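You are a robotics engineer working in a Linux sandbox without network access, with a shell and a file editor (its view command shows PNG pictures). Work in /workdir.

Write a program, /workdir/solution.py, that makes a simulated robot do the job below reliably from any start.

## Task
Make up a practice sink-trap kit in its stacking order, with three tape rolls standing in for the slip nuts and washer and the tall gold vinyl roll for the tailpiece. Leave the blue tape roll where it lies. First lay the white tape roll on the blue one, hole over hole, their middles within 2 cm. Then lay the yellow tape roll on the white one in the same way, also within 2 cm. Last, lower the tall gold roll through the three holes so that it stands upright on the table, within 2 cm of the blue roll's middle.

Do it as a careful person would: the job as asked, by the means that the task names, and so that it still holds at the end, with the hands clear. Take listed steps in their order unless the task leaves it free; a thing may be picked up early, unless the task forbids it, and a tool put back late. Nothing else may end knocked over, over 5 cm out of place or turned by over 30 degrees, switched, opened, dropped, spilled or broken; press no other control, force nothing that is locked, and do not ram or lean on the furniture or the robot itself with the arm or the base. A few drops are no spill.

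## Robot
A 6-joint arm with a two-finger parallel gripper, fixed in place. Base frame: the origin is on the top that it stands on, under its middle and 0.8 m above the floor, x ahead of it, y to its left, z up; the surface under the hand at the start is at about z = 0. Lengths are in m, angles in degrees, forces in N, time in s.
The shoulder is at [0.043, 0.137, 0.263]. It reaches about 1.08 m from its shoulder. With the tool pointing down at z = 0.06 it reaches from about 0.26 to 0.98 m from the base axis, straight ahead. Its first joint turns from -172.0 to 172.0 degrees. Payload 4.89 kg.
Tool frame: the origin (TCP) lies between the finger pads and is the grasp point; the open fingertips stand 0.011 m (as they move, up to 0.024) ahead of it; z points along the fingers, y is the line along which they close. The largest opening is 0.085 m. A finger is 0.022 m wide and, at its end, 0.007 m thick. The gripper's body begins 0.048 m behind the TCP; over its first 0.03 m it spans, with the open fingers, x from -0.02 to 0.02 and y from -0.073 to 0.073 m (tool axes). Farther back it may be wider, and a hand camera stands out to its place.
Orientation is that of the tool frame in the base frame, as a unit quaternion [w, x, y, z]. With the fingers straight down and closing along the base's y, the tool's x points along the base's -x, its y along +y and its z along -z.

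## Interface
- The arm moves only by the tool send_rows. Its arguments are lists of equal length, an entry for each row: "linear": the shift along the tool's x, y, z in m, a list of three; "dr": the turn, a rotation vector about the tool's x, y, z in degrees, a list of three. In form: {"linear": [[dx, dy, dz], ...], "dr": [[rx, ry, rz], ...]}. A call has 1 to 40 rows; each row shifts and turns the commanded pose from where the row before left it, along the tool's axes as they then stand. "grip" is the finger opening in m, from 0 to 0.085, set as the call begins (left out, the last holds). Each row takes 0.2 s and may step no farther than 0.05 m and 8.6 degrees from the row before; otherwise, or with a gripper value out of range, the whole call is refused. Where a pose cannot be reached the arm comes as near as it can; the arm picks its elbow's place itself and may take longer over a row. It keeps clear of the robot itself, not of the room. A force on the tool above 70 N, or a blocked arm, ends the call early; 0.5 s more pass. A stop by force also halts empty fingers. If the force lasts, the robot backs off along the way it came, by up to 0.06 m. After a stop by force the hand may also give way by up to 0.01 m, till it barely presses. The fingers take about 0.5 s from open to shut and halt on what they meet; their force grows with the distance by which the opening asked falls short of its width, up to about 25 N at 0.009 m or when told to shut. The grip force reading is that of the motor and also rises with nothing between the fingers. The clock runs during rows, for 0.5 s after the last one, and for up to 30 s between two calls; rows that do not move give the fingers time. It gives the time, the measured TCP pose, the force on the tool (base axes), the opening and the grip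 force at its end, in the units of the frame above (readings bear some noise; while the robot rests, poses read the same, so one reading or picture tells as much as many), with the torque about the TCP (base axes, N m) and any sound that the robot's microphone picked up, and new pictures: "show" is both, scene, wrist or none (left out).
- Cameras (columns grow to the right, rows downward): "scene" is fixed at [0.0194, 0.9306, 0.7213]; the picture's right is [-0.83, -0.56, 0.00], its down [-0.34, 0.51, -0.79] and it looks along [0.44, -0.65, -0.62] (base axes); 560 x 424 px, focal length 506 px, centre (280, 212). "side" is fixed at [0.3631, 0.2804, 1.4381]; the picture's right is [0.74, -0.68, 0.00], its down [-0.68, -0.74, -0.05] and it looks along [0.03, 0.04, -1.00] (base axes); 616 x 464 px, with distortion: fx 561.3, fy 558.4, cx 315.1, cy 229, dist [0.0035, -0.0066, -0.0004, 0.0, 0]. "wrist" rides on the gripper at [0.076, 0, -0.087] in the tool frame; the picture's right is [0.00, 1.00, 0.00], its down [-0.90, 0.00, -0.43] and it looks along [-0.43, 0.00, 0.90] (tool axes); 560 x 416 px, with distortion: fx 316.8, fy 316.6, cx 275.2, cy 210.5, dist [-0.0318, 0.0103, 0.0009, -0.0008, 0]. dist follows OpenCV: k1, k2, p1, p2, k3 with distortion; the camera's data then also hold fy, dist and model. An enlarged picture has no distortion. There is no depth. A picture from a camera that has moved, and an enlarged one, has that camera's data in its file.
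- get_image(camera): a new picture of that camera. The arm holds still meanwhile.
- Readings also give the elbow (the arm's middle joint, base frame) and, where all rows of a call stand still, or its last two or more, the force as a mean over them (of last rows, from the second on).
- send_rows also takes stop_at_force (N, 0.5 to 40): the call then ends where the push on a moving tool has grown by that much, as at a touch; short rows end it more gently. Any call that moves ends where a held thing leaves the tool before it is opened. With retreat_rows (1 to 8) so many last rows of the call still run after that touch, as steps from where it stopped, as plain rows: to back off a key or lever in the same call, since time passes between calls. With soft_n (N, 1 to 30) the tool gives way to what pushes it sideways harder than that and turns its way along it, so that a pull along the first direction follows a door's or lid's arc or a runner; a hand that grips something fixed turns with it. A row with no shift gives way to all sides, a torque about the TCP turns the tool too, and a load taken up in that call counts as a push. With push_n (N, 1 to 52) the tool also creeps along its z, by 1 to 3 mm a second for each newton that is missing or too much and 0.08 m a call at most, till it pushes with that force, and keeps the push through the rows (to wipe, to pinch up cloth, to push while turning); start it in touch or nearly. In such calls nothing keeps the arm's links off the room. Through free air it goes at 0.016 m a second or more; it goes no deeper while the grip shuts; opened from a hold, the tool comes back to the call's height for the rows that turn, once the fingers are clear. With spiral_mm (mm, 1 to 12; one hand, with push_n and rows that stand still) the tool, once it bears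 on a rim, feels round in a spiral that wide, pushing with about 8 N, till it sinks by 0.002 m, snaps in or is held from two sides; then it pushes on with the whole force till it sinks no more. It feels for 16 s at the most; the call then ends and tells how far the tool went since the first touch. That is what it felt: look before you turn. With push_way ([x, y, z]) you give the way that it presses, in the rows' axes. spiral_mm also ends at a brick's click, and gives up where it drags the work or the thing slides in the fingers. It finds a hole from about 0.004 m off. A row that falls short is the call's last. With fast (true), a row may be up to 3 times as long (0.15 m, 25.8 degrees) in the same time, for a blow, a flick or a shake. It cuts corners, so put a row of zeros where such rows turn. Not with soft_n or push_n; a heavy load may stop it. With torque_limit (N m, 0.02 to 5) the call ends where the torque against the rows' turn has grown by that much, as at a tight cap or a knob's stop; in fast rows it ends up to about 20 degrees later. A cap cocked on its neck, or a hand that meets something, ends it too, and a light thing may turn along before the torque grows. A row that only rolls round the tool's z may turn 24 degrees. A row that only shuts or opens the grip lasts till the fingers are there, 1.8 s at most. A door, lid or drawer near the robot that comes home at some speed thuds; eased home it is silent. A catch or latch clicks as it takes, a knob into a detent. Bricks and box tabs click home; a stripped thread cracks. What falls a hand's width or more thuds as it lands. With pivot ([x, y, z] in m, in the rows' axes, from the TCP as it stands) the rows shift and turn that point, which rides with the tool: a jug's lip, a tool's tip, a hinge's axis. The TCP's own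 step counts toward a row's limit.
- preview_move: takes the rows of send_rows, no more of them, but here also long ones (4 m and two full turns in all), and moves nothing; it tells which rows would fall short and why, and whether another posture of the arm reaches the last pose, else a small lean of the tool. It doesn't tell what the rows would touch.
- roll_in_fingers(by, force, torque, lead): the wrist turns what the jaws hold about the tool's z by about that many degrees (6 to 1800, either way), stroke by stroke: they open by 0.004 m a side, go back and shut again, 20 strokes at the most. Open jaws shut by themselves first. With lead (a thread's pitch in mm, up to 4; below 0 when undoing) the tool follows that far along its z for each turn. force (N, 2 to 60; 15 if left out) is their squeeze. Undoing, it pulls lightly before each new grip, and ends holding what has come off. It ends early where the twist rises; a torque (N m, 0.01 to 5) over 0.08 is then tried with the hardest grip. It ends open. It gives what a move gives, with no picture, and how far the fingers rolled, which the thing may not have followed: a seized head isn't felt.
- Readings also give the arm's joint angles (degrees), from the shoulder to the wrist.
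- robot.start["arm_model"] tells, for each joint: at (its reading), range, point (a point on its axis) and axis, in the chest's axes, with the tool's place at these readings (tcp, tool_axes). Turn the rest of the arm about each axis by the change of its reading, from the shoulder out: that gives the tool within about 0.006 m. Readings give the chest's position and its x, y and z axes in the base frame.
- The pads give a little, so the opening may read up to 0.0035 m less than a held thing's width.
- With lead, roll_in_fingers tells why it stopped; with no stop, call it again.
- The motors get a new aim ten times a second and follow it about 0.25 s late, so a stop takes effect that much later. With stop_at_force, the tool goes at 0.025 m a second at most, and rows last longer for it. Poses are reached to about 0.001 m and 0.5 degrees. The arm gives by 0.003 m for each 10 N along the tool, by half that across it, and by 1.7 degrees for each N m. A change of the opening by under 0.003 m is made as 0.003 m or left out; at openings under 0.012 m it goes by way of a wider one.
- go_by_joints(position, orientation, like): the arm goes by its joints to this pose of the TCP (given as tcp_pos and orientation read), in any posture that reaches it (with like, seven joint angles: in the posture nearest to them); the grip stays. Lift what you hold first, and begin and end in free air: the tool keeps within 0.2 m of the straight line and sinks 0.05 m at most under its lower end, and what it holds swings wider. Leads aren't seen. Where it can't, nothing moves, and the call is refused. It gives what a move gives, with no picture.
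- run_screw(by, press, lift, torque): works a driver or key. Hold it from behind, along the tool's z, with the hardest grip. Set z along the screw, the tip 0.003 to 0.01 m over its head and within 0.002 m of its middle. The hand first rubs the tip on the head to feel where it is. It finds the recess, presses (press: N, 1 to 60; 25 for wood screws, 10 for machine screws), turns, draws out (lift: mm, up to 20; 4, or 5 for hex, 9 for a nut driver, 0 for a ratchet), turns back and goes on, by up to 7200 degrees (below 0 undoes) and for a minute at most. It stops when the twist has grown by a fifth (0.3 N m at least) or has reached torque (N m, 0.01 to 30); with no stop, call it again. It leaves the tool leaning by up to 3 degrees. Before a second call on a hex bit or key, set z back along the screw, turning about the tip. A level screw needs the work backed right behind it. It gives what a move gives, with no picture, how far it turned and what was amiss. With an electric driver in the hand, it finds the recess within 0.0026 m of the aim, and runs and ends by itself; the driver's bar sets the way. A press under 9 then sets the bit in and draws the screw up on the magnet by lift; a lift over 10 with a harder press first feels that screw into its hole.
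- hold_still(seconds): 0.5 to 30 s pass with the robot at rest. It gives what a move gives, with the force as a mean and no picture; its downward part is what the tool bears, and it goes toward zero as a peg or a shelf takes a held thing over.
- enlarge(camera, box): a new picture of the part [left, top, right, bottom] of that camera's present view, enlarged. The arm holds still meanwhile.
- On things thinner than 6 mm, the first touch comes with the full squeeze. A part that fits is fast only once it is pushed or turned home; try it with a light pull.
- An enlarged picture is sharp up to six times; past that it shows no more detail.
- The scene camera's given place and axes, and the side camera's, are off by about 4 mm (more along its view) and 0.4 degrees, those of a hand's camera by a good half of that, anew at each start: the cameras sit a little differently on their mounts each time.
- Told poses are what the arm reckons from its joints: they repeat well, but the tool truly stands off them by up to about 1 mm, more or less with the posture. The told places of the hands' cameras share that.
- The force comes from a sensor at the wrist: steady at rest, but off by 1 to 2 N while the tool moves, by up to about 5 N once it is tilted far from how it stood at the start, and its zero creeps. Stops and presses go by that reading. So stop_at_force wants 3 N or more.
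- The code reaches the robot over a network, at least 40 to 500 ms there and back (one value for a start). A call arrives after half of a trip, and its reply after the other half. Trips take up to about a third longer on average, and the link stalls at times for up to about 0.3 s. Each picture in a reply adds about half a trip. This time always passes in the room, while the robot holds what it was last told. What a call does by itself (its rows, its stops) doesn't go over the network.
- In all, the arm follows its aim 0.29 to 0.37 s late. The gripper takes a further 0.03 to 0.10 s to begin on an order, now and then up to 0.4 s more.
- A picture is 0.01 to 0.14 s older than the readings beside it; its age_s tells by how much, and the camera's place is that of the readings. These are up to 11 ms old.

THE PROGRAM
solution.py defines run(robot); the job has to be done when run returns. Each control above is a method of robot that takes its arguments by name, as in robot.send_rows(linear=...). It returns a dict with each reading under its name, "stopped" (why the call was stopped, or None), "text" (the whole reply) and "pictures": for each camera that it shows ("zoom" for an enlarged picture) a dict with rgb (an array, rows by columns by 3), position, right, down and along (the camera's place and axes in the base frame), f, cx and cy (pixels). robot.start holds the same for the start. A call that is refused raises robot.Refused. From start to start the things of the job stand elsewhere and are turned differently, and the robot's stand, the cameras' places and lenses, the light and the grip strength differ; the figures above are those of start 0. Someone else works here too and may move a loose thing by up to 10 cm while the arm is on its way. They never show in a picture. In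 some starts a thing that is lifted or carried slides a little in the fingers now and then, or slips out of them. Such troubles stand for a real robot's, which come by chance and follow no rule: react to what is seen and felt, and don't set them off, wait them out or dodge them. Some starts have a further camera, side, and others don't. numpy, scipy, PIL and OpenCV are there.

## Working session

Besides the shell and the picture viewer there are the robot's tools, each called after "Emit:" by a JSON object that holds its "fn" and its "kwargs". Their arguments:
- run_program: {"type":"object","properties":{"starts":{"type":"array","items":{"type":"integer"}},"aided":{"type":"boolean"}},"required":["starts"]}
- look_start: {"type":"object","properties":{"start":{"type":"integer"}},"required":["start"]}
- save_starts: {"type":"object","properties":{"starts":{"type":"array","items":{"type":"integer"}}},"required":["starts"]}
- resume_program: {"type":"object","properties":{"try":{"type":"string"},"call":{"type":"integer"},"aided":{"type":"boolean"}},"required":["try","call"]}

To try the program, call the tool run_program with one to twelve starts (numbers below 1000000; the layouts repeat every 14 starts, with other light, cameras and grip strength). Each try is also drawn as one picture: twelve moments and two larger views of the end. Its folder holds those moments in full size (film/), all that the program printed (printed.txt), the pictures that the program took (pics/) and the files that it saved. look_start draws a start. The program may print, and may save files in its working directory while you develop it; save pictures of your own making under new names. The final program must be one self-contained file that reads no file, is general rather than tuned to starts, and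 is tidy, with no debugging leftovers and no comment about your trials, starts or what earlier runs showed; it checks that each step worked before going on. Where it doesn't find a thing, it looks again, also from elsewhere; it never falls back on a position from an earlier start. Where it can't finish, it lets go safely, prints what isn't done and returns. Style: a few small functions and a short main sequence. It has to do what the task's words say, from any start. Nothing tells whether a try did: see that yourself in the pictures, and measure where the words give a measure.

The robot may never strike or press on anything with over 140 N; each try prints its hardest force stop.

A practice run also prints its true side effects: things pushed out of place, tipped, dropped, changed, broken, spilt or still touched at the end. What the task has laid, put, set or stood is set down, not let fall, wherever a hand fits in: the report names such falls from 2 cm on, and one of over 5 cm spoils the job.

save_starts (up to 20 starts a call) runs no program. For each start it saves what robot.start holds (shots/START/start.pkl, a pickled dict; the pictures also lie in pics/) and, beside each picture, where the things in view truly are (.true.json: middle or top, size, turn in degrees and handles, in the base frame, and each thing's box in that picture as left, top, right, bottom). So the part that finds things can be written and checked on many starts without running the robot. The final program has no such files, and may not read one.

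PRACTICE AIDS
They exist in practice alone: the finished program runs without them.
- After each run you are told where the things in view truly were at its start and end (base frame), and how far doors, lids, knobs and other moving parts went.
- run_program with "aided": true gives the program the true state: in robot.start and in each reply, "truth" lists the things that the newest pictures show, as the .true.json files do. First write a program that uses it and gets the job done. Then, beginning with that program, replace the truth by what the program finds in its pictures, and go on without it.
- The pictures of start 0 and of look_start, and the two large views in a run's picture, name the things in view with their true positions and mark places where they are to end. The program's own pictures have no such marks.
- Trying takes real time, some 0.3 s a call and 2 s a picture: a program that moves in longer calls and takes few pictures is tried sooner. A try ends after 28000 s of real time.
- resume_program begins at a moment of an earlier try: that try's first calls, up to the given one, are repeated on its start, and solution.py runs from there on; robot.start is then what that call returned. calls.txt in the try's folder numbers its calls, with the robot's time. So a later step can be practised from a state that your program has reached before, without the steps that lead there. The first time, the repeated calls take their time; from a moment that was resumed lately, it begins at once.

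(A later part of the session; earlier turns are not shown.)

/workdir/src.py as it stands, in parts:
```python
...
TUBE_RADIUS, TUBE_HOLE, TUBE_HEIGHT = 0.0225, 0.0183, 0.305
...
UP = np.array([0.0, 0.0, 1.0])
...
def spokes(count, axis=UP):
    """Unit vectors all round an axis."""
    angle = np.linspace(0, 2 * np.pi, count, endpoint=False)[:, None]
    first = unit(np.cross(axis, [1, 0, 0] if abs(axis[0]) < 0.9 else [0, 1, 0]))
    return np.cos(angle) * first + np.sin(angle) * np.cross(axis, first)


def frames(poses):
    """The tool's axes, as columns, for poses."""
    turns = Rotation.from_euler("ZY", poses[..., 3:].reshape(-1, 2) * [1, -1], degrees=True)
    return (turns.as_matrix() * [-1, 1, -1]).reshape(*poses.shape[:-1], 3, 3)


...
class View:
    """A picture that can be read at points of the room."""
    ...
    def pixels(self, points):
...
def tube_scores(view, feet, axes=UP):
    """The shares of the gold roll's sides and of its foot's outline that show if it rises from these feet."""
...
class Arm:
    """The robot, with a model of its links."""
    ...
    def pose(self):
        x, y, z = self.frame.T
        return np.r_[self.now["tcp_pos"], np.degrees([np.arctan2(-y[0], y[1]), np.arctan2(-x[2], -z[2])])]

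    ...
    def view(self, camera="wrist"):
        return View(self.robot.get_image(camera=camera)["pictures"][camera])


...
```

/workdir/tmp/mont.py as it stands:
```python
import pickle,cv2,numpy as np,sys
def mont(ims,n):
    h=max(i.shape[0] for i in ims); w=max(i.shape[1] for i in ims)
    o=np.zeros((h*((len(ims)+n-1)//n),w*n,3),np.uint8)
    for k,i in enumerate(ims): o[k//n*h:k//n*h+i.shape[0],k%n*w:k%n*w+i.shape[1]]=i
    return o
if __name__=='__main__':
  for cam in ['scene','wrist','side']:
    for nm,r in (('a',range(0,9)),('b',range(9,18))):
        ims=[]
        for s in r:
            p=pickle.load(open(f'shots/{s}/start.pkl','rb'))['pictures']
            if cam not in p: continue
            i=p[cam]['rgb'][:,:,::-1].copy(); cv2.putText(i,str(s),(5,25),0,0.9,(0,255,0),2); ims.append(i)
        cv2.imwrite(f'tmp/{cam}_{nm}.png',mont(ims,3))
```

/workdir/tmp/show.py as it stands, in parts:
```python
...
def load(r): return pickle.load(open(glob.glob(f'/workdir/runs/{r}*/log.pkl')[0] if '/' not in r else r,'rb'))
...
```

Emit:
{"fn": "run_program", "kwargs": {"starts": [2,5,8,10,13,7], "aided": true}}

```text
start 2: the program ran to its end; ended at 1200 s after 676 calls; force stops 0; side effects: none; picture: runs/008_start2/film.png
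truly, at the start (base frame, m): masking tape middle [0.418, 0.499, 0.013], turned -159.0 degrees; masking tape middle [0.49, 0.267, 0.013], turned -135.0 degrees; masking tape middle [0.758, 0.682, 0.013], turned -91.0 degrees; vinyl roll middle [0.573, 0.122, 0.153], turned -119.0 degrees; craft table top [0.728, 0.262, 0.0], turned -135.0 degrees; blank tumbler middle [0.474, -0.085, 0.103], turned -135.0 degrees; cured tumbler middle [0.612, -0.23, 0.103], turned -135.0 degrees; sanding block middle [0.456, -0.194, 0.015], turned -45.0 degrees; mixing cup middle [0.414, -0.265, 0.031], turned -135.0 degrees; vinyl wad middle [0.337, -0.102, 0.01], turned -135.0 degrees; tumbler cradle middle [0.371, 0.025, 0.021], turned -135.0 degrees; scrap dish middle [0.329, -0.11, 0.015], turned -135.0 degrees; vinyl wad middle [0.319, -0.12, 0.011], turned -135.0 degrees; mixing cup middle [0.463, -0.322, 0.031], turned -135.0 degrees; stir stick middle [0.569, -0.293, 0.003], turned -47.0 degrees; key ring blank middle [0.696, -0.189, 0.002], turned -105.0 degrees
truly, at the end (base frame, m): masking tape middle [0.492, 0.266, 0.038], turned 92.0 degrees; masking tape middle [0.49, 0.267, 0.013], turned -135.0 degrees; masking tape middle [0.493, 0.264, 0.063], turned -125.0 degrees; vinyl roll middle [0.582, 0.446, 0.153], turned -89.0 degrees; blank tumbler middle [0.474, -0.085, 0.103], turned -135.0 degrees
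truly, parts that move: epoxy resin pump slides from 0 (shut) to 16 (open) mm: -0 at the start, -0 to -0 on the way, -0 at the end; alcohol spray trigger turns from 0 (shut) to 20 (open) degrees: -0 at the start, -0 to -0 on the way, -0 at the end; weeding pen button slides from 0 (shut) to 5 (open) mm: -0 at the start, -0 to -0 on the way, -0 at the end; heat gun switch turns from -12 (shut) to 12 (open) degrees: -12 at the start, -12 to -12 on the way, -12 at the end; epoxy hardener pump slides from 0 (shut) to 16 (open) mm: -0 at the start, -0 to -0 on the way, -0 at the end; UV lamp key slides from 0 (shut) to 2 (open) mm: -0 at the start, -0 to -0 on the way, -0 at the end
Trouble: the gold roll's foot is not to be seen
Trouble: the white roll is not to be found
Trouble: the white roll is not to be found
Trouble: the white roll is not to be found
Trouble: the white roll is not to be found
Trouble: the white roll is not to be found
Trouble: the white roll is not to be found
Trouble: the white roll is not to be found
Trouble: the white roll is not to be found
Trouble: the white roll is not to be found
Not done: the gold roll is not in place

start 5: the program ran to its end; ended at 803 s after 465 calls; force stops 0; side effects: none; picture: runs/008_start5/film.png
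truly, at the start (base frame, m): masking tape middle [0.119, 0.782, 0.013], turned -28.0 degrees; masking tape middle [0.15, 0.448, 0.013], turned -90.0 degrees; masking tape middle [0.329, 0.867, 0.013], turned 78.0 degrees; vinyl roll middle [0.281, 0.503, 0.153], turned -105.0 degrees; craft table top [0.33, 0.7, 0.0], turned -90.0 degrees
truly, at the end (base frame, m): masking tape middle [0.15, 0.452, 0.038], turned -7.0 degrees; masking tape middle [0.15, 0.448, 0.013], turned -90.0 degrees; masking tape middle [0.149, 0.472, 0.063], turned -67.0 degrees; vinyl roll middle [-0.019, 0.456, 0.153], turned -57.0 degrees; tumbler cradle middle [0.245, 0.28, 0.021], turned -90.0 degrees; vinyl squeegee middle [0.19, 0.149, 0.006], turned -82.0 degrees; blank tumbler middle [0.395, 0.275, 0.103], turned -90.0 degrees; vinyl wad middle [0.311, 0.166, 0.01], turned -90.0 degrees; scrap dish middle [0.31, 0.155, 0.015], turned -90.0 degrees; weeding pen middle [0.409, 0.535, 0.007], turned 21.0 degrees; vinyl wad middle [0.31, 0.14, 0.011], turned -90.0 degrees; vinyl overhang middle [0.242, 0.751, 0.036], its own corners [[0.237, 0.752, 0.0], [0.237, 0.752, 0.0], [0.246, 0.749, 0.0], [0.246, 0.749, 0.0]], 39% lying open; paint brush middle [0.245, 0.07, 0.005], turned -2.0 degrees; snowflake tumbler middle [0.338, 0.713, 0.037], turned -111.0 degrees; sanding block middle [0.46, 0.185, 0.015], turned 0.0 degrees
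truly, parts that move: alcohol spray trigger turns from 0 (shut) to 20 (open) degrees: -0 at the start, -0 to -0 on the way, -0 at the end; weeding pen button slides from 0 (shut) to 5 (open) mm: -0 at the start, -0 to -0 on the way, -0 at the end; UV lamp key slides from 0 (shut) to 2 (open) mm: -0 at the start, -0 to -0 on the way, -0 at the end; UV lamp tray slides from 0 (shut) to 85 (open) mm: 0 at the start, 0 to 0 on the way, 0 at the end
Trouble: there is no clear way for the arm
Trouble: there is no clear way for the arm
Trouble: the gold roll's foot is not to be seen
Trouble: the yellow roll is no longer there
Trouble: the yellow roll is no longer there
Trouble: the gold roll's foot is not to be seen
Trouble: the fingers did not shut on the yellow roll
Trouble: the yellow roll is no longer there
Trouble: the yellow roll is no longer there
Trouble: the yellow roll does not stay put
Not done: the gold roll is not in place

start 8: the program ran to its end; ended at 1124 s after 679 calls; force stops 0; side effects: none; picture: runs/008_start8/film.png
truly, at the start (base frame, m): masking tape middle [0.579, 0.057, 0.013], turned 121.0 degrees; masking tape middle [0.346, 0.03, 0.013], turned -180.0 degrees; masking tape middle [0.976, -0.075, 0.013], turned 120.0 degrees; vinyl roll middle [0.463, -0.135, 0.153], turned -74.0 degrees; craft table top [0.7, -0.33, 0.0], turned -180.0 degrees
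truly, at the end (base frame, m): masking tape middle [0.345, 0.032, 0.038], turned 84.0 degrees; masking tape middle [0.346, 0.03, 0.013], turned -180.0 degrees; masking tape middle [0.344, 0.034, 0.063], turned 93.0 degrees; vinyl roll middle [0.462, -0.121, 0.153], turned -75.0 degrees; craft table top [0.7, -0.33, 0.0], turned -180.0 degrees
truly, parts that move: weeding pen button slides from 0 (shut) to 5 (open) mm: -0 at the start, -0 to -0 on the way, -0 at the end
Trouble: the gold roll's foot is not to be seen
Trouble: the white roll is not to be found
Trouble: the white roll is not to be found
Trouble: the white roll is not to be found
Trouble: the white roll is not to be found
Trouble: the white roll is not to be found
Trouble: the white roll is not to be found
Trouble: the white roll is not to be found
Trouble: the white roll is not to be found
Trouble: the white roll is not to be found
Not done: the gold roll is not in place

start 10: the program ran to its end; ended at 667 s after 362 calls; force stops 0; side effects: vinyl roll tipped; picture: runs/008_start10/film.png
truly, at the start (base frame, m): masking tape middle [0.471, 0.506, 0.013], turned 157.0 degrees; masking tape middle [0.384, 0.258, 0.013], turned -135.0 degrees; masking tape middle [0.754, 0.681, 0.013], turned 109.0 degrees; vinyl roll middle [0.527, 0.314, 0.153], turned -99.0 degrees; craft table top [0.728, 0.262, 0.0], turned -135.0 degrees; blank tumbler middle [0.474, -0.085, 0.103], turned -135.0 degrees; cured tumbler middle [0.612, -0.23, 0.103], turned -135.0 degrees; sanding block middle [0.456, -0.194, 0.015], turned -45.0 degrees; tumbler cradle middle [0.371, 0.025, 0.021], turned -135.0 degrees; weeding pen middle [0.668, 0.089, 0.007], turned -24.0 degrees; vinyl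 wad middle [0.337, -0.102, 0.01], turned -135.0 degrees; scrap dish middle [0.329, -0.11, 0.015], turned -135.0 degrees; key ring blank middle [0.696, -0.189, 0.002], turned -105.0 degrees; mixing cup middle [0.414, -0.265, 0.031], turned -135.0 degrees; alcohol spray trigger middle [0.655, -0.392, 0.18], turned to -0.0 degrees (shut 0.0, open 20.0); vinyl sheet middle [0.762, -0.006, 0.0], its own corners [[0.642, 0.13, 0.0], [0.606, -0.096, 0.0], [0.881, -0.141, 0.0], [0.918, 0.085, 0.0]], 100% lying open
truly, at the end (base frame, m): masking tape middle [0.387, 0.258, 0.038], turned -175.0 degrees; masking tape middle [0.384, 0.258, 0.013], turned -135.0 degrees; masking tape middle [0.387, 0.257, 0.063], turned -162.0 degrees; vinyl roll middle [0.599, 0.526, 0.021], turned -59.0 degrees; craft table top [0.728, 0.262, 0.0], turned -135.0 degrees; size label middle [0.447, -0.111, 0.15], turned -45.0 degrees; alcohol spray trigger middle [0.655, -0.392, 0.18], turned to -0.0 degrees (shut 0.0, open 20.0); epoxy resin pump middle [0.541, -0.477, 0.169], slid to -0.0 (shut 0.0, open 0.016); cured tumbler middle [0.612, -0.23, 0.103], turned -135.0 degrees; blank tumbler middle [0.474, -0.085, 0.103], turned -135.0 degrees; mixing cup middle [0.414, -0.265, 0.031], turned -135.0 degrees; mixing cup middle [0.463, -0.322, 0.031], turned -135.0 degrees; epoxy hardener pump middle [0.456, -0.562, 0.169], slid to -0.0 (shut 0.0, open 0.016); sanding block middle [0.456, -0.194, 0.015], turned -45.0 degrees; alcohol spray middle [0.633, -0.414, 0.112], turned -135.0 degrees
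truly, parts that move: alcohol spray trigger turns from 0 (shut) to 20 (open) degrees: -0 at the start, -0 to -0 on the way, -0 at the end; weeding pen button slides from 0 (shut) to 5 (open) mm: -0 at the start, -0 to -0 on the way, -0 at the end; heat gun switch turns from -12 (shut) to 12 (open) degrees: -12 at the start, -12 to -12 on the way, -12 at the end; UV lamp key slides from 0 (shut) to 2 (open) mm: -0 at the start, -0 to -0 on the way, -0 at the end; epoxy resin pump slides from 0 (shut) to 16 (open) mm: -0 at the start, -0 to -0 on the way, -0 at the end; epoxy hardener pump slides from 0 (shut) to 16 (open) mm: -0 at the start, -0 to -0 on the way, -0 at the end
Trouble: there is no clear way for the arm
Trouble: the gold roll's foot is not to be seen
Trouble: the gold roll is not to be found
Trouble: the gold roll is no longer there
Trouble: a move was stopped: stopped in row 24: the arm was blocked; the commanded pose is now the measured one
Trouble: a move was stopped: stopped in row 4: the arm was blocked (hand on something outside); the commanded pose is now the measured one
Trouble: a move was stopped: stopped in row 4: the arm was blocked; the commanded pose is now the measured one
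Trouble: a move was stopped: stopped in row 4: the arm was blocked; the commanded pose is now the measured one
Trouble: a move was stopped: stopped in row 23: the arm was blocked; the commanded pose is now the measured one
Trouble: a move was stopped: stopped in row 23: the arm was blocked (hand on something outside); the commanded pose is now the measured one
Not done: the gold roll is not in place

start 13: the program ran to its end; ended at 220 s after 131 calls; force stops 0; side effects: none; picture: runs/008_start13/film.png
truly, at the start (base frame, m): masking tape middle [0.098, 0.687, 0.013], turned 9.0 degrees; masking tape middle [0.124, 0.422, 0.013], turned -90.0 degrees; masking tape middle [0.152, 0.886, 0.013], turned 67.0 degrees; vinyl roll middle [0.264, 0.554, 0.153], turned -63.0 degrees; blank tumbler middle [0.395, 0.275, 0.103], turned -90.0 degrees; tumbler cradle middle [0.245, 0.28, 0.021], turned -90.0 degrees; weeding pen middle [0.41, 0.535, 0.007], turned 21.0 degrees; weeding pen button middle [0.384, 0.597, 0.006], slid to -0.0 (shut 0.0, open 0.005); vinyl wad middle [0.311, 0.166, 0.01], turned -90.0 degrees
truly, at the end (base frame, m): masking tape middle [0.118, 0.421, 0.038], turned 120.0 degrees; masking tape middle [0.124, 0.422, 0.013], turned -90.0 degrees; masking tape middle [0.116, 0.425, 0.063], turned 108.0 degrees; vinyl roll middle [0.265, 0.56, 0.153], turned -71.0 degrees; craft table top [0.33, 0.7, 0.0], turned -90.0 degrees; snowflake tumbler middle [0.338, 0.713, 0.037], turned -112.0 degrees; weeding pen button middle [0.384, 0.597, 0.006], slid to -0.0 (shut 0.0, open 0.005); vinyl overhang middle [0.242, 0.751, 0.036], its own corners [[0.238, 0.752, 0.0], [0.238, 0.752, 0.0], [0.247, 0.749, 0.0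], [0.247, 0.749, 0.0]], 39% lying open; weeding pen middle [0.41, 0.535, 0.007], turned 21.0 degrees; blank tumbler middle [0.395, 0.275, 0.103], turned -90.0 degrees
truly, parts that move: weeding pen button slides from 0 (shut) to 5 (open) mm: -0 at the start, -0 to -0 on the way, -0 at the end; alcohol spray trigger turns from 0 (shut) to 20 (open) degrees: -0 at the start, -0 to -0 on the way, -0 at the end
Trouble: the roll slipped out of the fingers
Trouble: a move was stopped: stopped in row 7: the held thing left the tool; the commanded pose is now the measured one
Trouble: there is no free place for the gold roll
Trouble: there is no free place for the gold roll
Trouble: there is no free place for the gold roll
Trouble: there is no free place for the gold roll
Trouble: there is no free place for the gold roll
Trouble: there is no free place for the gold roll
Trouble: there is no free place for the gold roll
Trouble: there is no free place for the gold roll
Trouble: there is no free place for the gold roll
Not done: the gold roll is not in place

start 7: the program ran to its end; ended at 83 s after 50 calls; force stops 0; side effects: masking tape is still touched; picture: runs/008_start7/film.png
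truly, at the start (base frame, m): masking tape middle [0.475, 0.535, 0.013], turned 123.0 degrees; masking tape middle [0.508, 0.224, 0.013], turned -135.0 degrees; masking tape middle [0.731, 0.563, 0.013], turned -104.0 degrees; vinyl roll middle [0.574, 0.317, 0.153], turned 172.0 degrees; craft table top [0.728, 0.262, 0.0], turned -135.0 degrees; tumbler cradle middle [0.371, 0.025, 0.021], turned -135.0 degrees; blank tumbler middle [0.474, -0.085, 0.103], turned -135.0 degrees; weeding pen middle [0.668, 0.089, 0.007], turned -24.0 degrees; vinyl squeegee middle [0.24, -0.029, 0.006], turned -127.0 degrees; weeding pen button middle [0.693, 0.151, 0.006], slid to -0.0 (shut 0.0, open 0.005)
truly, at the end (base frame, m): masking tape middle [0.471, 0.536, 0.111], turned 119.0 degrees; masking tape middle [0.508, 0.224, 0.013], turned -135.0 degrees; masking tape middle [0.731, 0.563, 0.013], turned -104.0 degrees; vinyl roll middle [0.574, 0.317, 0.153], turned 172.0 degrees; vinyl overhang middle [0.702, 0.36, 0.036], its own corners [[0.7, 0.364, 0.0], [0.7, 0.364, 0.0], [0.704, 0.355, 0.0], [0.704, 0.355, 0.0]], 39% lying open; snowflake tumbler middle [0.743, 0.266, 0.037], turned -156.0 degrees; resin ball middle [0.87, 0.585, 0.023], turned -135.0 degrees
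truly, parts that move: weeding pen button slides from 0 (shut) to 5 (open) mm: -0 at the start, -0 to -0 on the way, -0 at the end
Trouble: there is no clear way for the arm
Trouble: there is no free place for the white roll
Trouble: there is no free place for the white roll
Trouble: there is no free place for the white roll
Trouble: there is no free place for the white roll
Trouble: there is no free place for the white roll
Trouble: there is no free place for the white roll
Trouble: there is no free place for the white roll
Trouble: there is no free place for the white roll
Trouble: there is no free place for the white roll
Trouble: there is no free place for the white roll
Not done: the white roll is not in place, the yellow roll is not in place, the gold roll is not in place
```

```bash
cd /workdir && cat > tmp/t7.py <<'E'
import pickle,sys,glob,time,numpy as np,cv2
sys.path[:0]=['/workdir','/workdir/tmp']
from src import *
from mont import mont
ims=[]
for r in sys.argv[1:]:
    D=pickle.load(open(f'runs/{r}/log.pkl','rb')); L=D['log']
    class Rb: start=L[0]['out']
    arm=Arm(Rb)
    for i,e in enumerate(L):
      if e['call']=='get_image' and 'peek' in e['stack'] and 'gold' not in e['things']:
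        arm.now=L[i-1]['out']; view=View(e['pics']['wrist'])
        tips = np.arange(-25, 25, 0.1)
        down = frames(np.c_[np.tile(arm.pose[:4], (len(tips), 1)), tips])[..., 2]
        sides, foot = tube_scores(view, arm.pose[:3] + (TUBE_HEIGHT - .02) * down, -down)
        print(r,i,'sides',sides[200:300:10].round(2),'foot',foot[200:300:10].round(2))
        im=view.rgb[:,:,::-1].copy(); 
        u,v=view.pixels(arm.pose[:3]-.285*UP+spokes(24)*TUBE_RADIUS)
        for a,b in zip(u,v): cv2.circle(im,(int(a),int(b)),1,(0,0,255),-1)
        ims.append(im); ims.append(cv2.applyColorMap(np.uint8(np.clip(view.warmth*128+64,0,255)),cv2.COLORMAP_JET))
cv2.imwrite('tmp/a.png',mont(ims[:8],4))
E
python3 tmp/t7.py 008_start2 008_start8 008_start10 008_start5
```

```text
008_start2 94 sides [0.42 0.44 0.45 0.49 0.51 0.54 0.6  0.66 0.74 0.87] foot [0.   0.   0.   0.   0.   0.04 0.12 0.2  0.12 0.14]
008_start2 101 sides [0.41 0.36 0.33 0.33 0.39 0.39 0.48 0.52 0.62 0.63] foot [0.06 0.12 0.14 0.17 0.14 0.18 0.23 0.21 0.24 0.23]
008_start8 97 sides [0.39 0.42 0.47 0.48 0.52 0.57 0.62 0.69 0.8  0.85] foot [0.   0.   0.   0.   0.05 0.1  0.19 0.25 0.12 0.13]
008_start8 104 sides [0.45 0.44 0.45 0.44 0.53 0.52 0.61 0.71 0.78 0.69] foot [0.31 0.23 0.28 0.34 0.24 0.17 0.18 0.21 0.21 0.17]
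008_start10 151 sides [0.45 0.45 0.45 0.51 0.51 0.59 0.6  0.68 0.76 0.89] foot [0.   0.   0.   0.   0.02 0.1  0.18 0.17 0.11 0.14]
008_start10 158 sides [0.51 0.45 0.42 0.46 0.46 0.46 0.6  0.7  0.73 0.68] foot [0.41 0.37 0.34 0.25 0.28 0.27 0.28 0.27 0.2  0.19]
008_start10 165 sides [0.41 0.4  0.44 0.44 0.44 0.52 0.56 0.62 0.72 0.79] foot [0.19 0.28 0.36 0.3  0.27 0.28 0.25 0.29 0.26 0.18]
008_start10 172 sides [0.56 0.47 0.41 0.42 0.48 0.52 0.65 0.72 0.78 0.75] foot [0.3  0.36 0.34 0.29 0.3  0.19 0.13 0.17 0.12 0.15]
008_start5 178 sides [0.36 0.4  0.41 0.43 0.47 0.49 0.54 0.59 0.7  0.75] foot [0.   0.   0.   0.   0.   0.   0.03 0.08 0.05 0.06]
008_start5 308 sides [0.43 0.44 0.45 0.5  0.51 0.57 0.59 0.65 0.76 0.84] foot [0.   0.   0.   0.   0.02 0.04 0.09 0.15 0.09 0.1 ]
```

View /workdir/tmp/a.png

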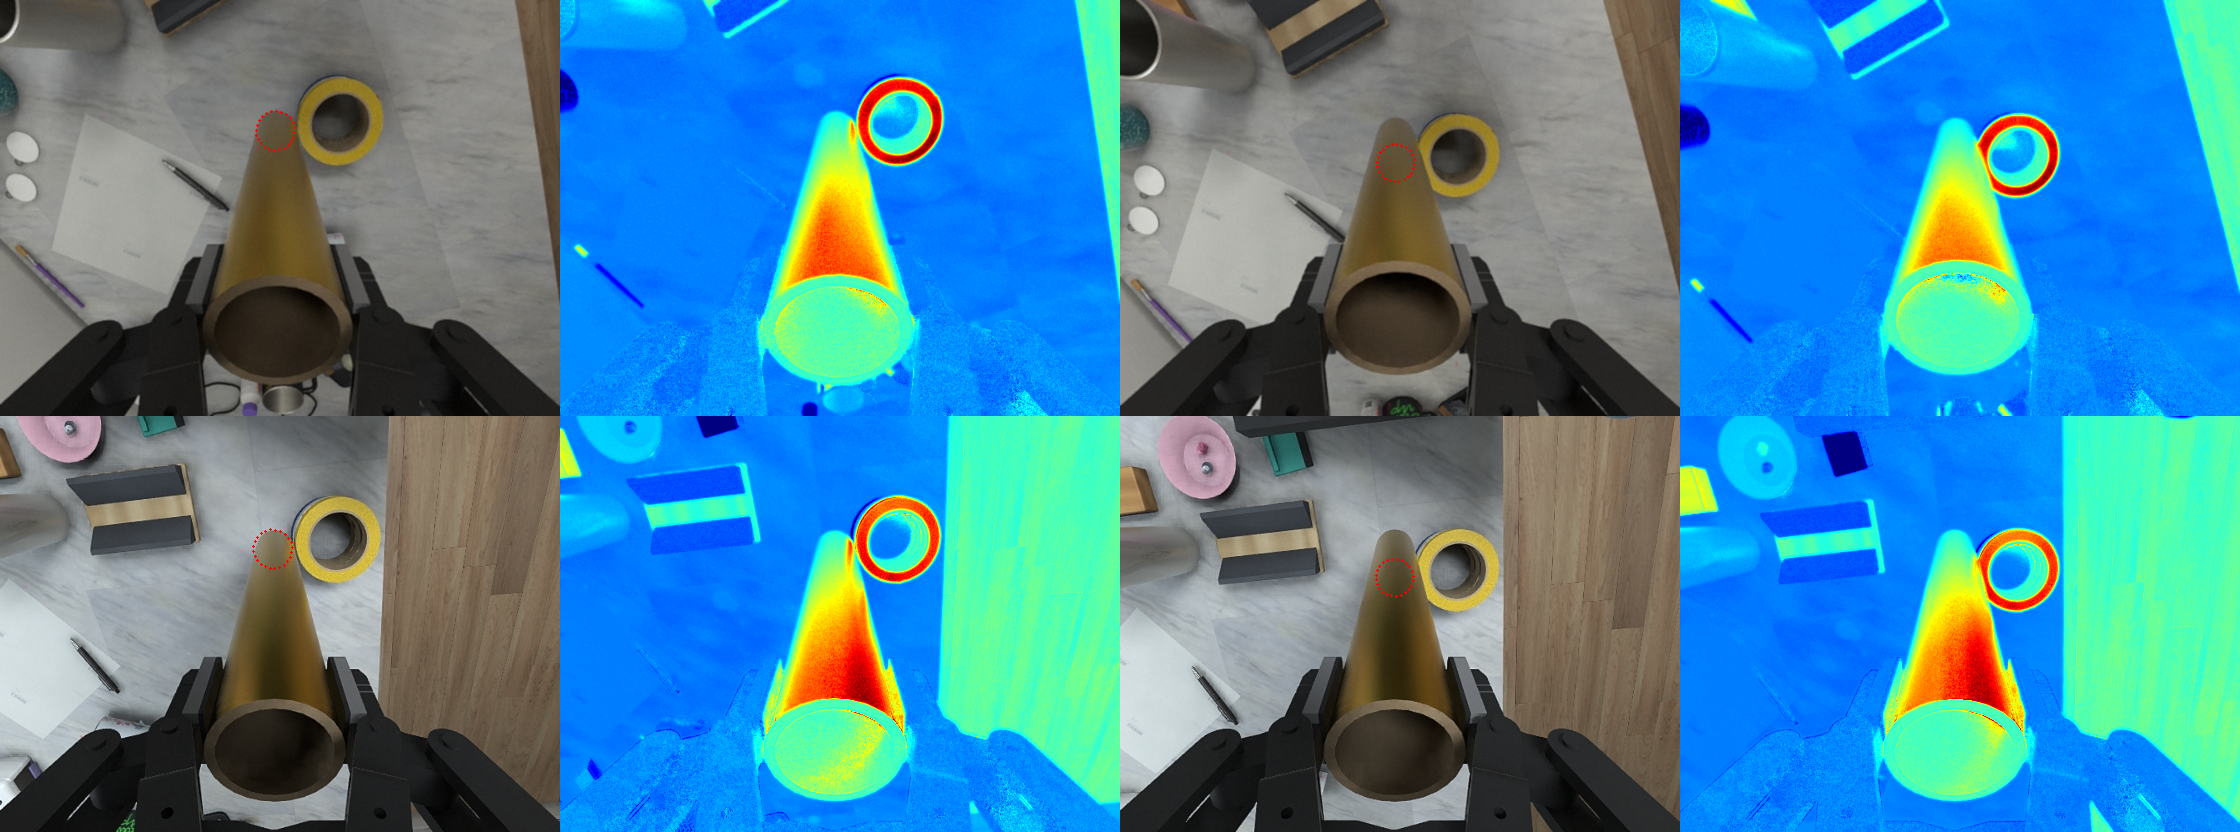

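```bash
cd /workdir && cat > tmp/things.py <<'E'
import pickle,sys,numpy as np
D=pickle.load(open(f'/workdir/runs/{sys.argv[1]}/log.pkl','rb')); a,b=int(sys.argv[2]),int(sys.argv[3]); old={}
for i,e in enumerate(D['log']):
    for n,(t,ax) in e.get('things',{}).items():
        if n not in old or not np.allclose(old[n],np.r_[t,ax]):
            old[n]=np.r_[t,ax]
            if a<=i<=b: print(i,'/'.join(D['log'][i-1]['stack'][:3]),n,t.round(3),'tilt %.0f'%np.degrees(np.arccos(ax[2])))
E
python3 tmp/things.py 008_start2 85 170; echo; python3 tmp/show.py 008_start13 95 122; echo; python3 tmp/show.py 008_start7 34 50; python3 tmp/things.py 008_start7 0 50
```

```text
88 assemble/pick/view gold [0.575 0.122 0.305] tilt 0
95 assemble/peek/view yellow [0.494 0.263 0.075] tilt 0
102 assemble/peek/view yellow [0.494 0.262 0.075] tilt 0
106 put_aside/set_down/feel_to gold [0.61  0.46  0.305] tilt 0
112 survey/view white [ 0.569 -0.315  0.025] tilt 0
112 survey/view yellow [0.477 0.267 0.025] tilt 0
112 survey/view gold [0.591 0.435 0.305] tilt 0
117 survey/locate/look_down gold [0.583 0.446 0.305] tilt 0
122 survey/locate/look_down yellow [0.511 0.269 0.025] tilt 0

95 144s assemble/set_down/release/glide 0.090 0.387 0.165 y 132 l 20 g0.0431 F [2.1, -0.6, -0.9]  
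96 146s assemble/set_down/release/grip 0.090 0.387 0.165 y 132 l 20 g0.0851 F [2.1, -0.4, -0.8]  
99 150s assemble/pick/travel/glide 0.069 0.431 0.213 y 114 l 20 g0.0851 F [2.7, -0.9, -1.4]  
100 154s assemble/pick/travel/glide 0.041 0.703 0.257 y  59 l 27 g0.0847 F [2.3, -1.8, -2.1]  
101 157s assemble/pick/travel/glide 0.108 0.912 0.129 y  54 l 28 g0.0847 F [1.6, -1.5, -1.8]  
104 159s assemble/pick/glide 0.111 0.913 0.078 y  54 l 28 g0.0448 F [1.5, -1.6, -1.8]  
105 163s assemble/pick/feel_to 0.111 0.913 0.029 y  54 l 28 g0.0448 F [2.0, -1.4, -1.8]  
106 165s assemble/pick/grip 0.111 0.913 0.029 y  54 l 28 g0.0184 F [1.4, -1.6, -1.2]   ('m', 0.15, 0.891, 0.013, 1)
107 167s assemble/pick/glide 0.111 0.913 0.128 y  54 l 28 g0.0184 F [1.8, -1.8, -3.1]   ('m', 0.15, 0.891, 0.112, 1)
109 172s assemble/peek/travel/glide 0.071 0.783 0.195 y  51 l 28 g0.0184 F [1.5, -1.4, -3.2]   ('m', 0.109, 0.759, 0.179, 2)
110 177s assemble/peek/travel/glide -0.003 0.481 0.304 y  91 l 28 g0.0181 F [3.1, -1.4, -3.1]   ('m', 0.042, 0.488, 0.287, 6)
111 182s assemble/peek/travel/glide 0.146 0.389 0.200 y  90 l 28 g0.0181 F [3.0, -1.6, -2.6]   ('m', 0.191, 0.395, 0.182, 6)
115 185s assemble/set_down/travel/glide 0.067 0.389 0.200 y 100 l 28 g0.0181 F [3.8, -1.6, -2.5]   ('m', 0.11, 0.403, 0.182, 6)
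116 187s assemble/set_down/travel/glide 0.082 0.435 0.231 y  89 l 28 g0.0181 F [2.9, -2.1, -2.9]   ('m', 0.127, 0.441, 0.213, 6)
117 190s assemble/set_down/travel/glide 0.072 0.418 0.149 y  89 l 28 g0.0181 F [3.2, -2.0, -2.6]   ('m', 0.117, 0.424, 0.131, 6)
118 195s assemble/set_down/feel_to 0.073 0.417 0.085 y  90 l 28 g0.0181 F [3.3, -1.8, -2.6] stopped in row 22: the force on the tool changed by as much as was asked; the commanded pose now lies on the row's line, as far along as the tool got  ('m', 0.118, 0.424, 0.068, 6)
119 197s assemble/set_down/release/grip 0.073 0.417 0.085 y  90 l 28 g0.0441 F [3.2, -1.8, -1.6]   ('m', 0.116, 0.425, 0.063, 0)
120 199s assemble/set_down/release/glide 0.073 0.417 0.186 y  90 l 28 g0.0441 F [3.0, -2.1, -2.3]  
121 201s assemble/set_down/release/grip 0.073 0.417 0.186 y  90 l 28 g0.0851 F [3.0, -1.6, -2.2]  

36 57s survey/locate/look_down/travel/glide 0.495 0.178 0.440 y  26 l -3 g0.0851 F [0.2, 0.0, 0.6]  
38 60s survey/locate/look_down/glide 0.468 0.235 0.440 y  26 l -3 g0.0851 F [0.8, -0.3, 0.2]  
42 65s assemble/pick/travel/glide 0.442 0.356 0.339 y  33 l  2 g0.0851 F [0.1, -0.3, 0.1]  
43 69s assemble/pick/travel/glide 0.447 0.546 0.159 y  38 l  7 g0.0851 F [0.9, 0.6, 0.4]  
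44 71s assemble/pick/travel/glide 0.445 0.573 0.127 y  30 l  8 g0.0851 F [0.5, 0.9, -0.1]  
47 74s assemble/pick/glide 0.446 0.574 0.078 y  30 l  8 g0.0440 F [0.8, 0.8, 0.4]  
48 78s assemble/pick/feel_to 0.445 0.574 0.029 y  30 l  8 g0.0440 F [0.1, 0.6, 0.5]  
49 80s assemble/pick/grip 0.445 0.574 0.029 y  30 l  8 g0.0195 F [-0.5, 0.5, 2.6]   ('m', 0.47, 0.536, 0.013, 0)
50 83s assemble/pick/glide 0.446 0.575 0.126 y  30 l  8 g0.0195 F [0.2, 1.0, -1.4]   ('m', 0.471, 0.536, 0.111, 1)
4 survey/view blue [0.503 0.217 0.025] tilt 0
4 survey/view white [0.475 0.532 0.025] tilt 0
4 survey/view yellow [0.729 0.557 0.025] tilt 0
4 survey/view gold [0.572 0.305 0.305] tilt 0
25 survey/locate/look_down gold [0.569 0.316 0.305] tilt 0
30 survey/locate/look_down yellow [0.726 0.562 0.025] tilt 0
35 survey/locate/look_down white [0.47  0.533 0.025] tilt 0
40 survey/locate/look_down blue [0.504 0.226 0.025] tilt 0
46 assemble/pick/view white [0.471 0.535 0.025] tilt 0
```

```bash
cd /workdir && python3 tmp/show.py 008_start13 122 131 | cut -c1-250; python3 - <<'E'
import pickle,cv2,numpy as np,sys
sys.path.insert(0,'tmp')
from mont import mont
ims=[]
for r in ('008_start7','008_start13','008_start10'):
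    h=pickle.load(open(f'runs/{r}/log.pkl','rb'))['heights'].astype('f4')[110:270,80:270]
    im=cv2.applyColorMap(np.uint8(np.clip((np.nan_to_num(h,neginf=0)+.02)/.08*255,0,255)),cv2.COLORMAP_JET); im[~np.isfinite(h)]=0
    ims.append(cv2.resize(im[::-1,::-1],None,fx=3,fy=3,interpolation=0))
cv2.imwrite('tmp/a.png',mont(ims,3))
E
```

```text
124 206s assemble/pick/travel/glide 0.125 0.496 0.395 y  67 l 21 g0.0851 F [1.6, -1.3, -1.8]  
125 208s assemble/pick/travel/glide 0.236 0.543 0.420 y  45 l  4 g0.0851 F [-0.4, -0.5, -0.1]  
126 210s assemble/pick/travel/glide 0.264 0.559 0.384 y  30 l  4 g0.0851 F [0.2, -0.4, 0.0]  
128 212s assemble/pick/glide 0.266 0.559 0.334 y  30 l  4 g0.0851 F [-0.1, -0.2, -0.2]  
129 216s assemble/pick/feel_to 0.266 0.560 0.284 y  30 l  4 g0.0851 F [0.0, -0.3, 0.2]  
130 218s assemble/pick/grip 0.266 0.559 0.284 y  30 l  4 g0.0448 F [-0.1, -0.3, 0.2]   ('v', 0.263, 0.556, 0.153, 1)
131 220s assemble/pick/glide 0.266 0.559 0.377 y  30 l  4 g0.0268 F [0.5, -0.5, -0.5] stopped in row 7: the held thing left the tool; the commanded pose is now the measured one  ('v', 0.264, 0.563, 0.153, 1)
```

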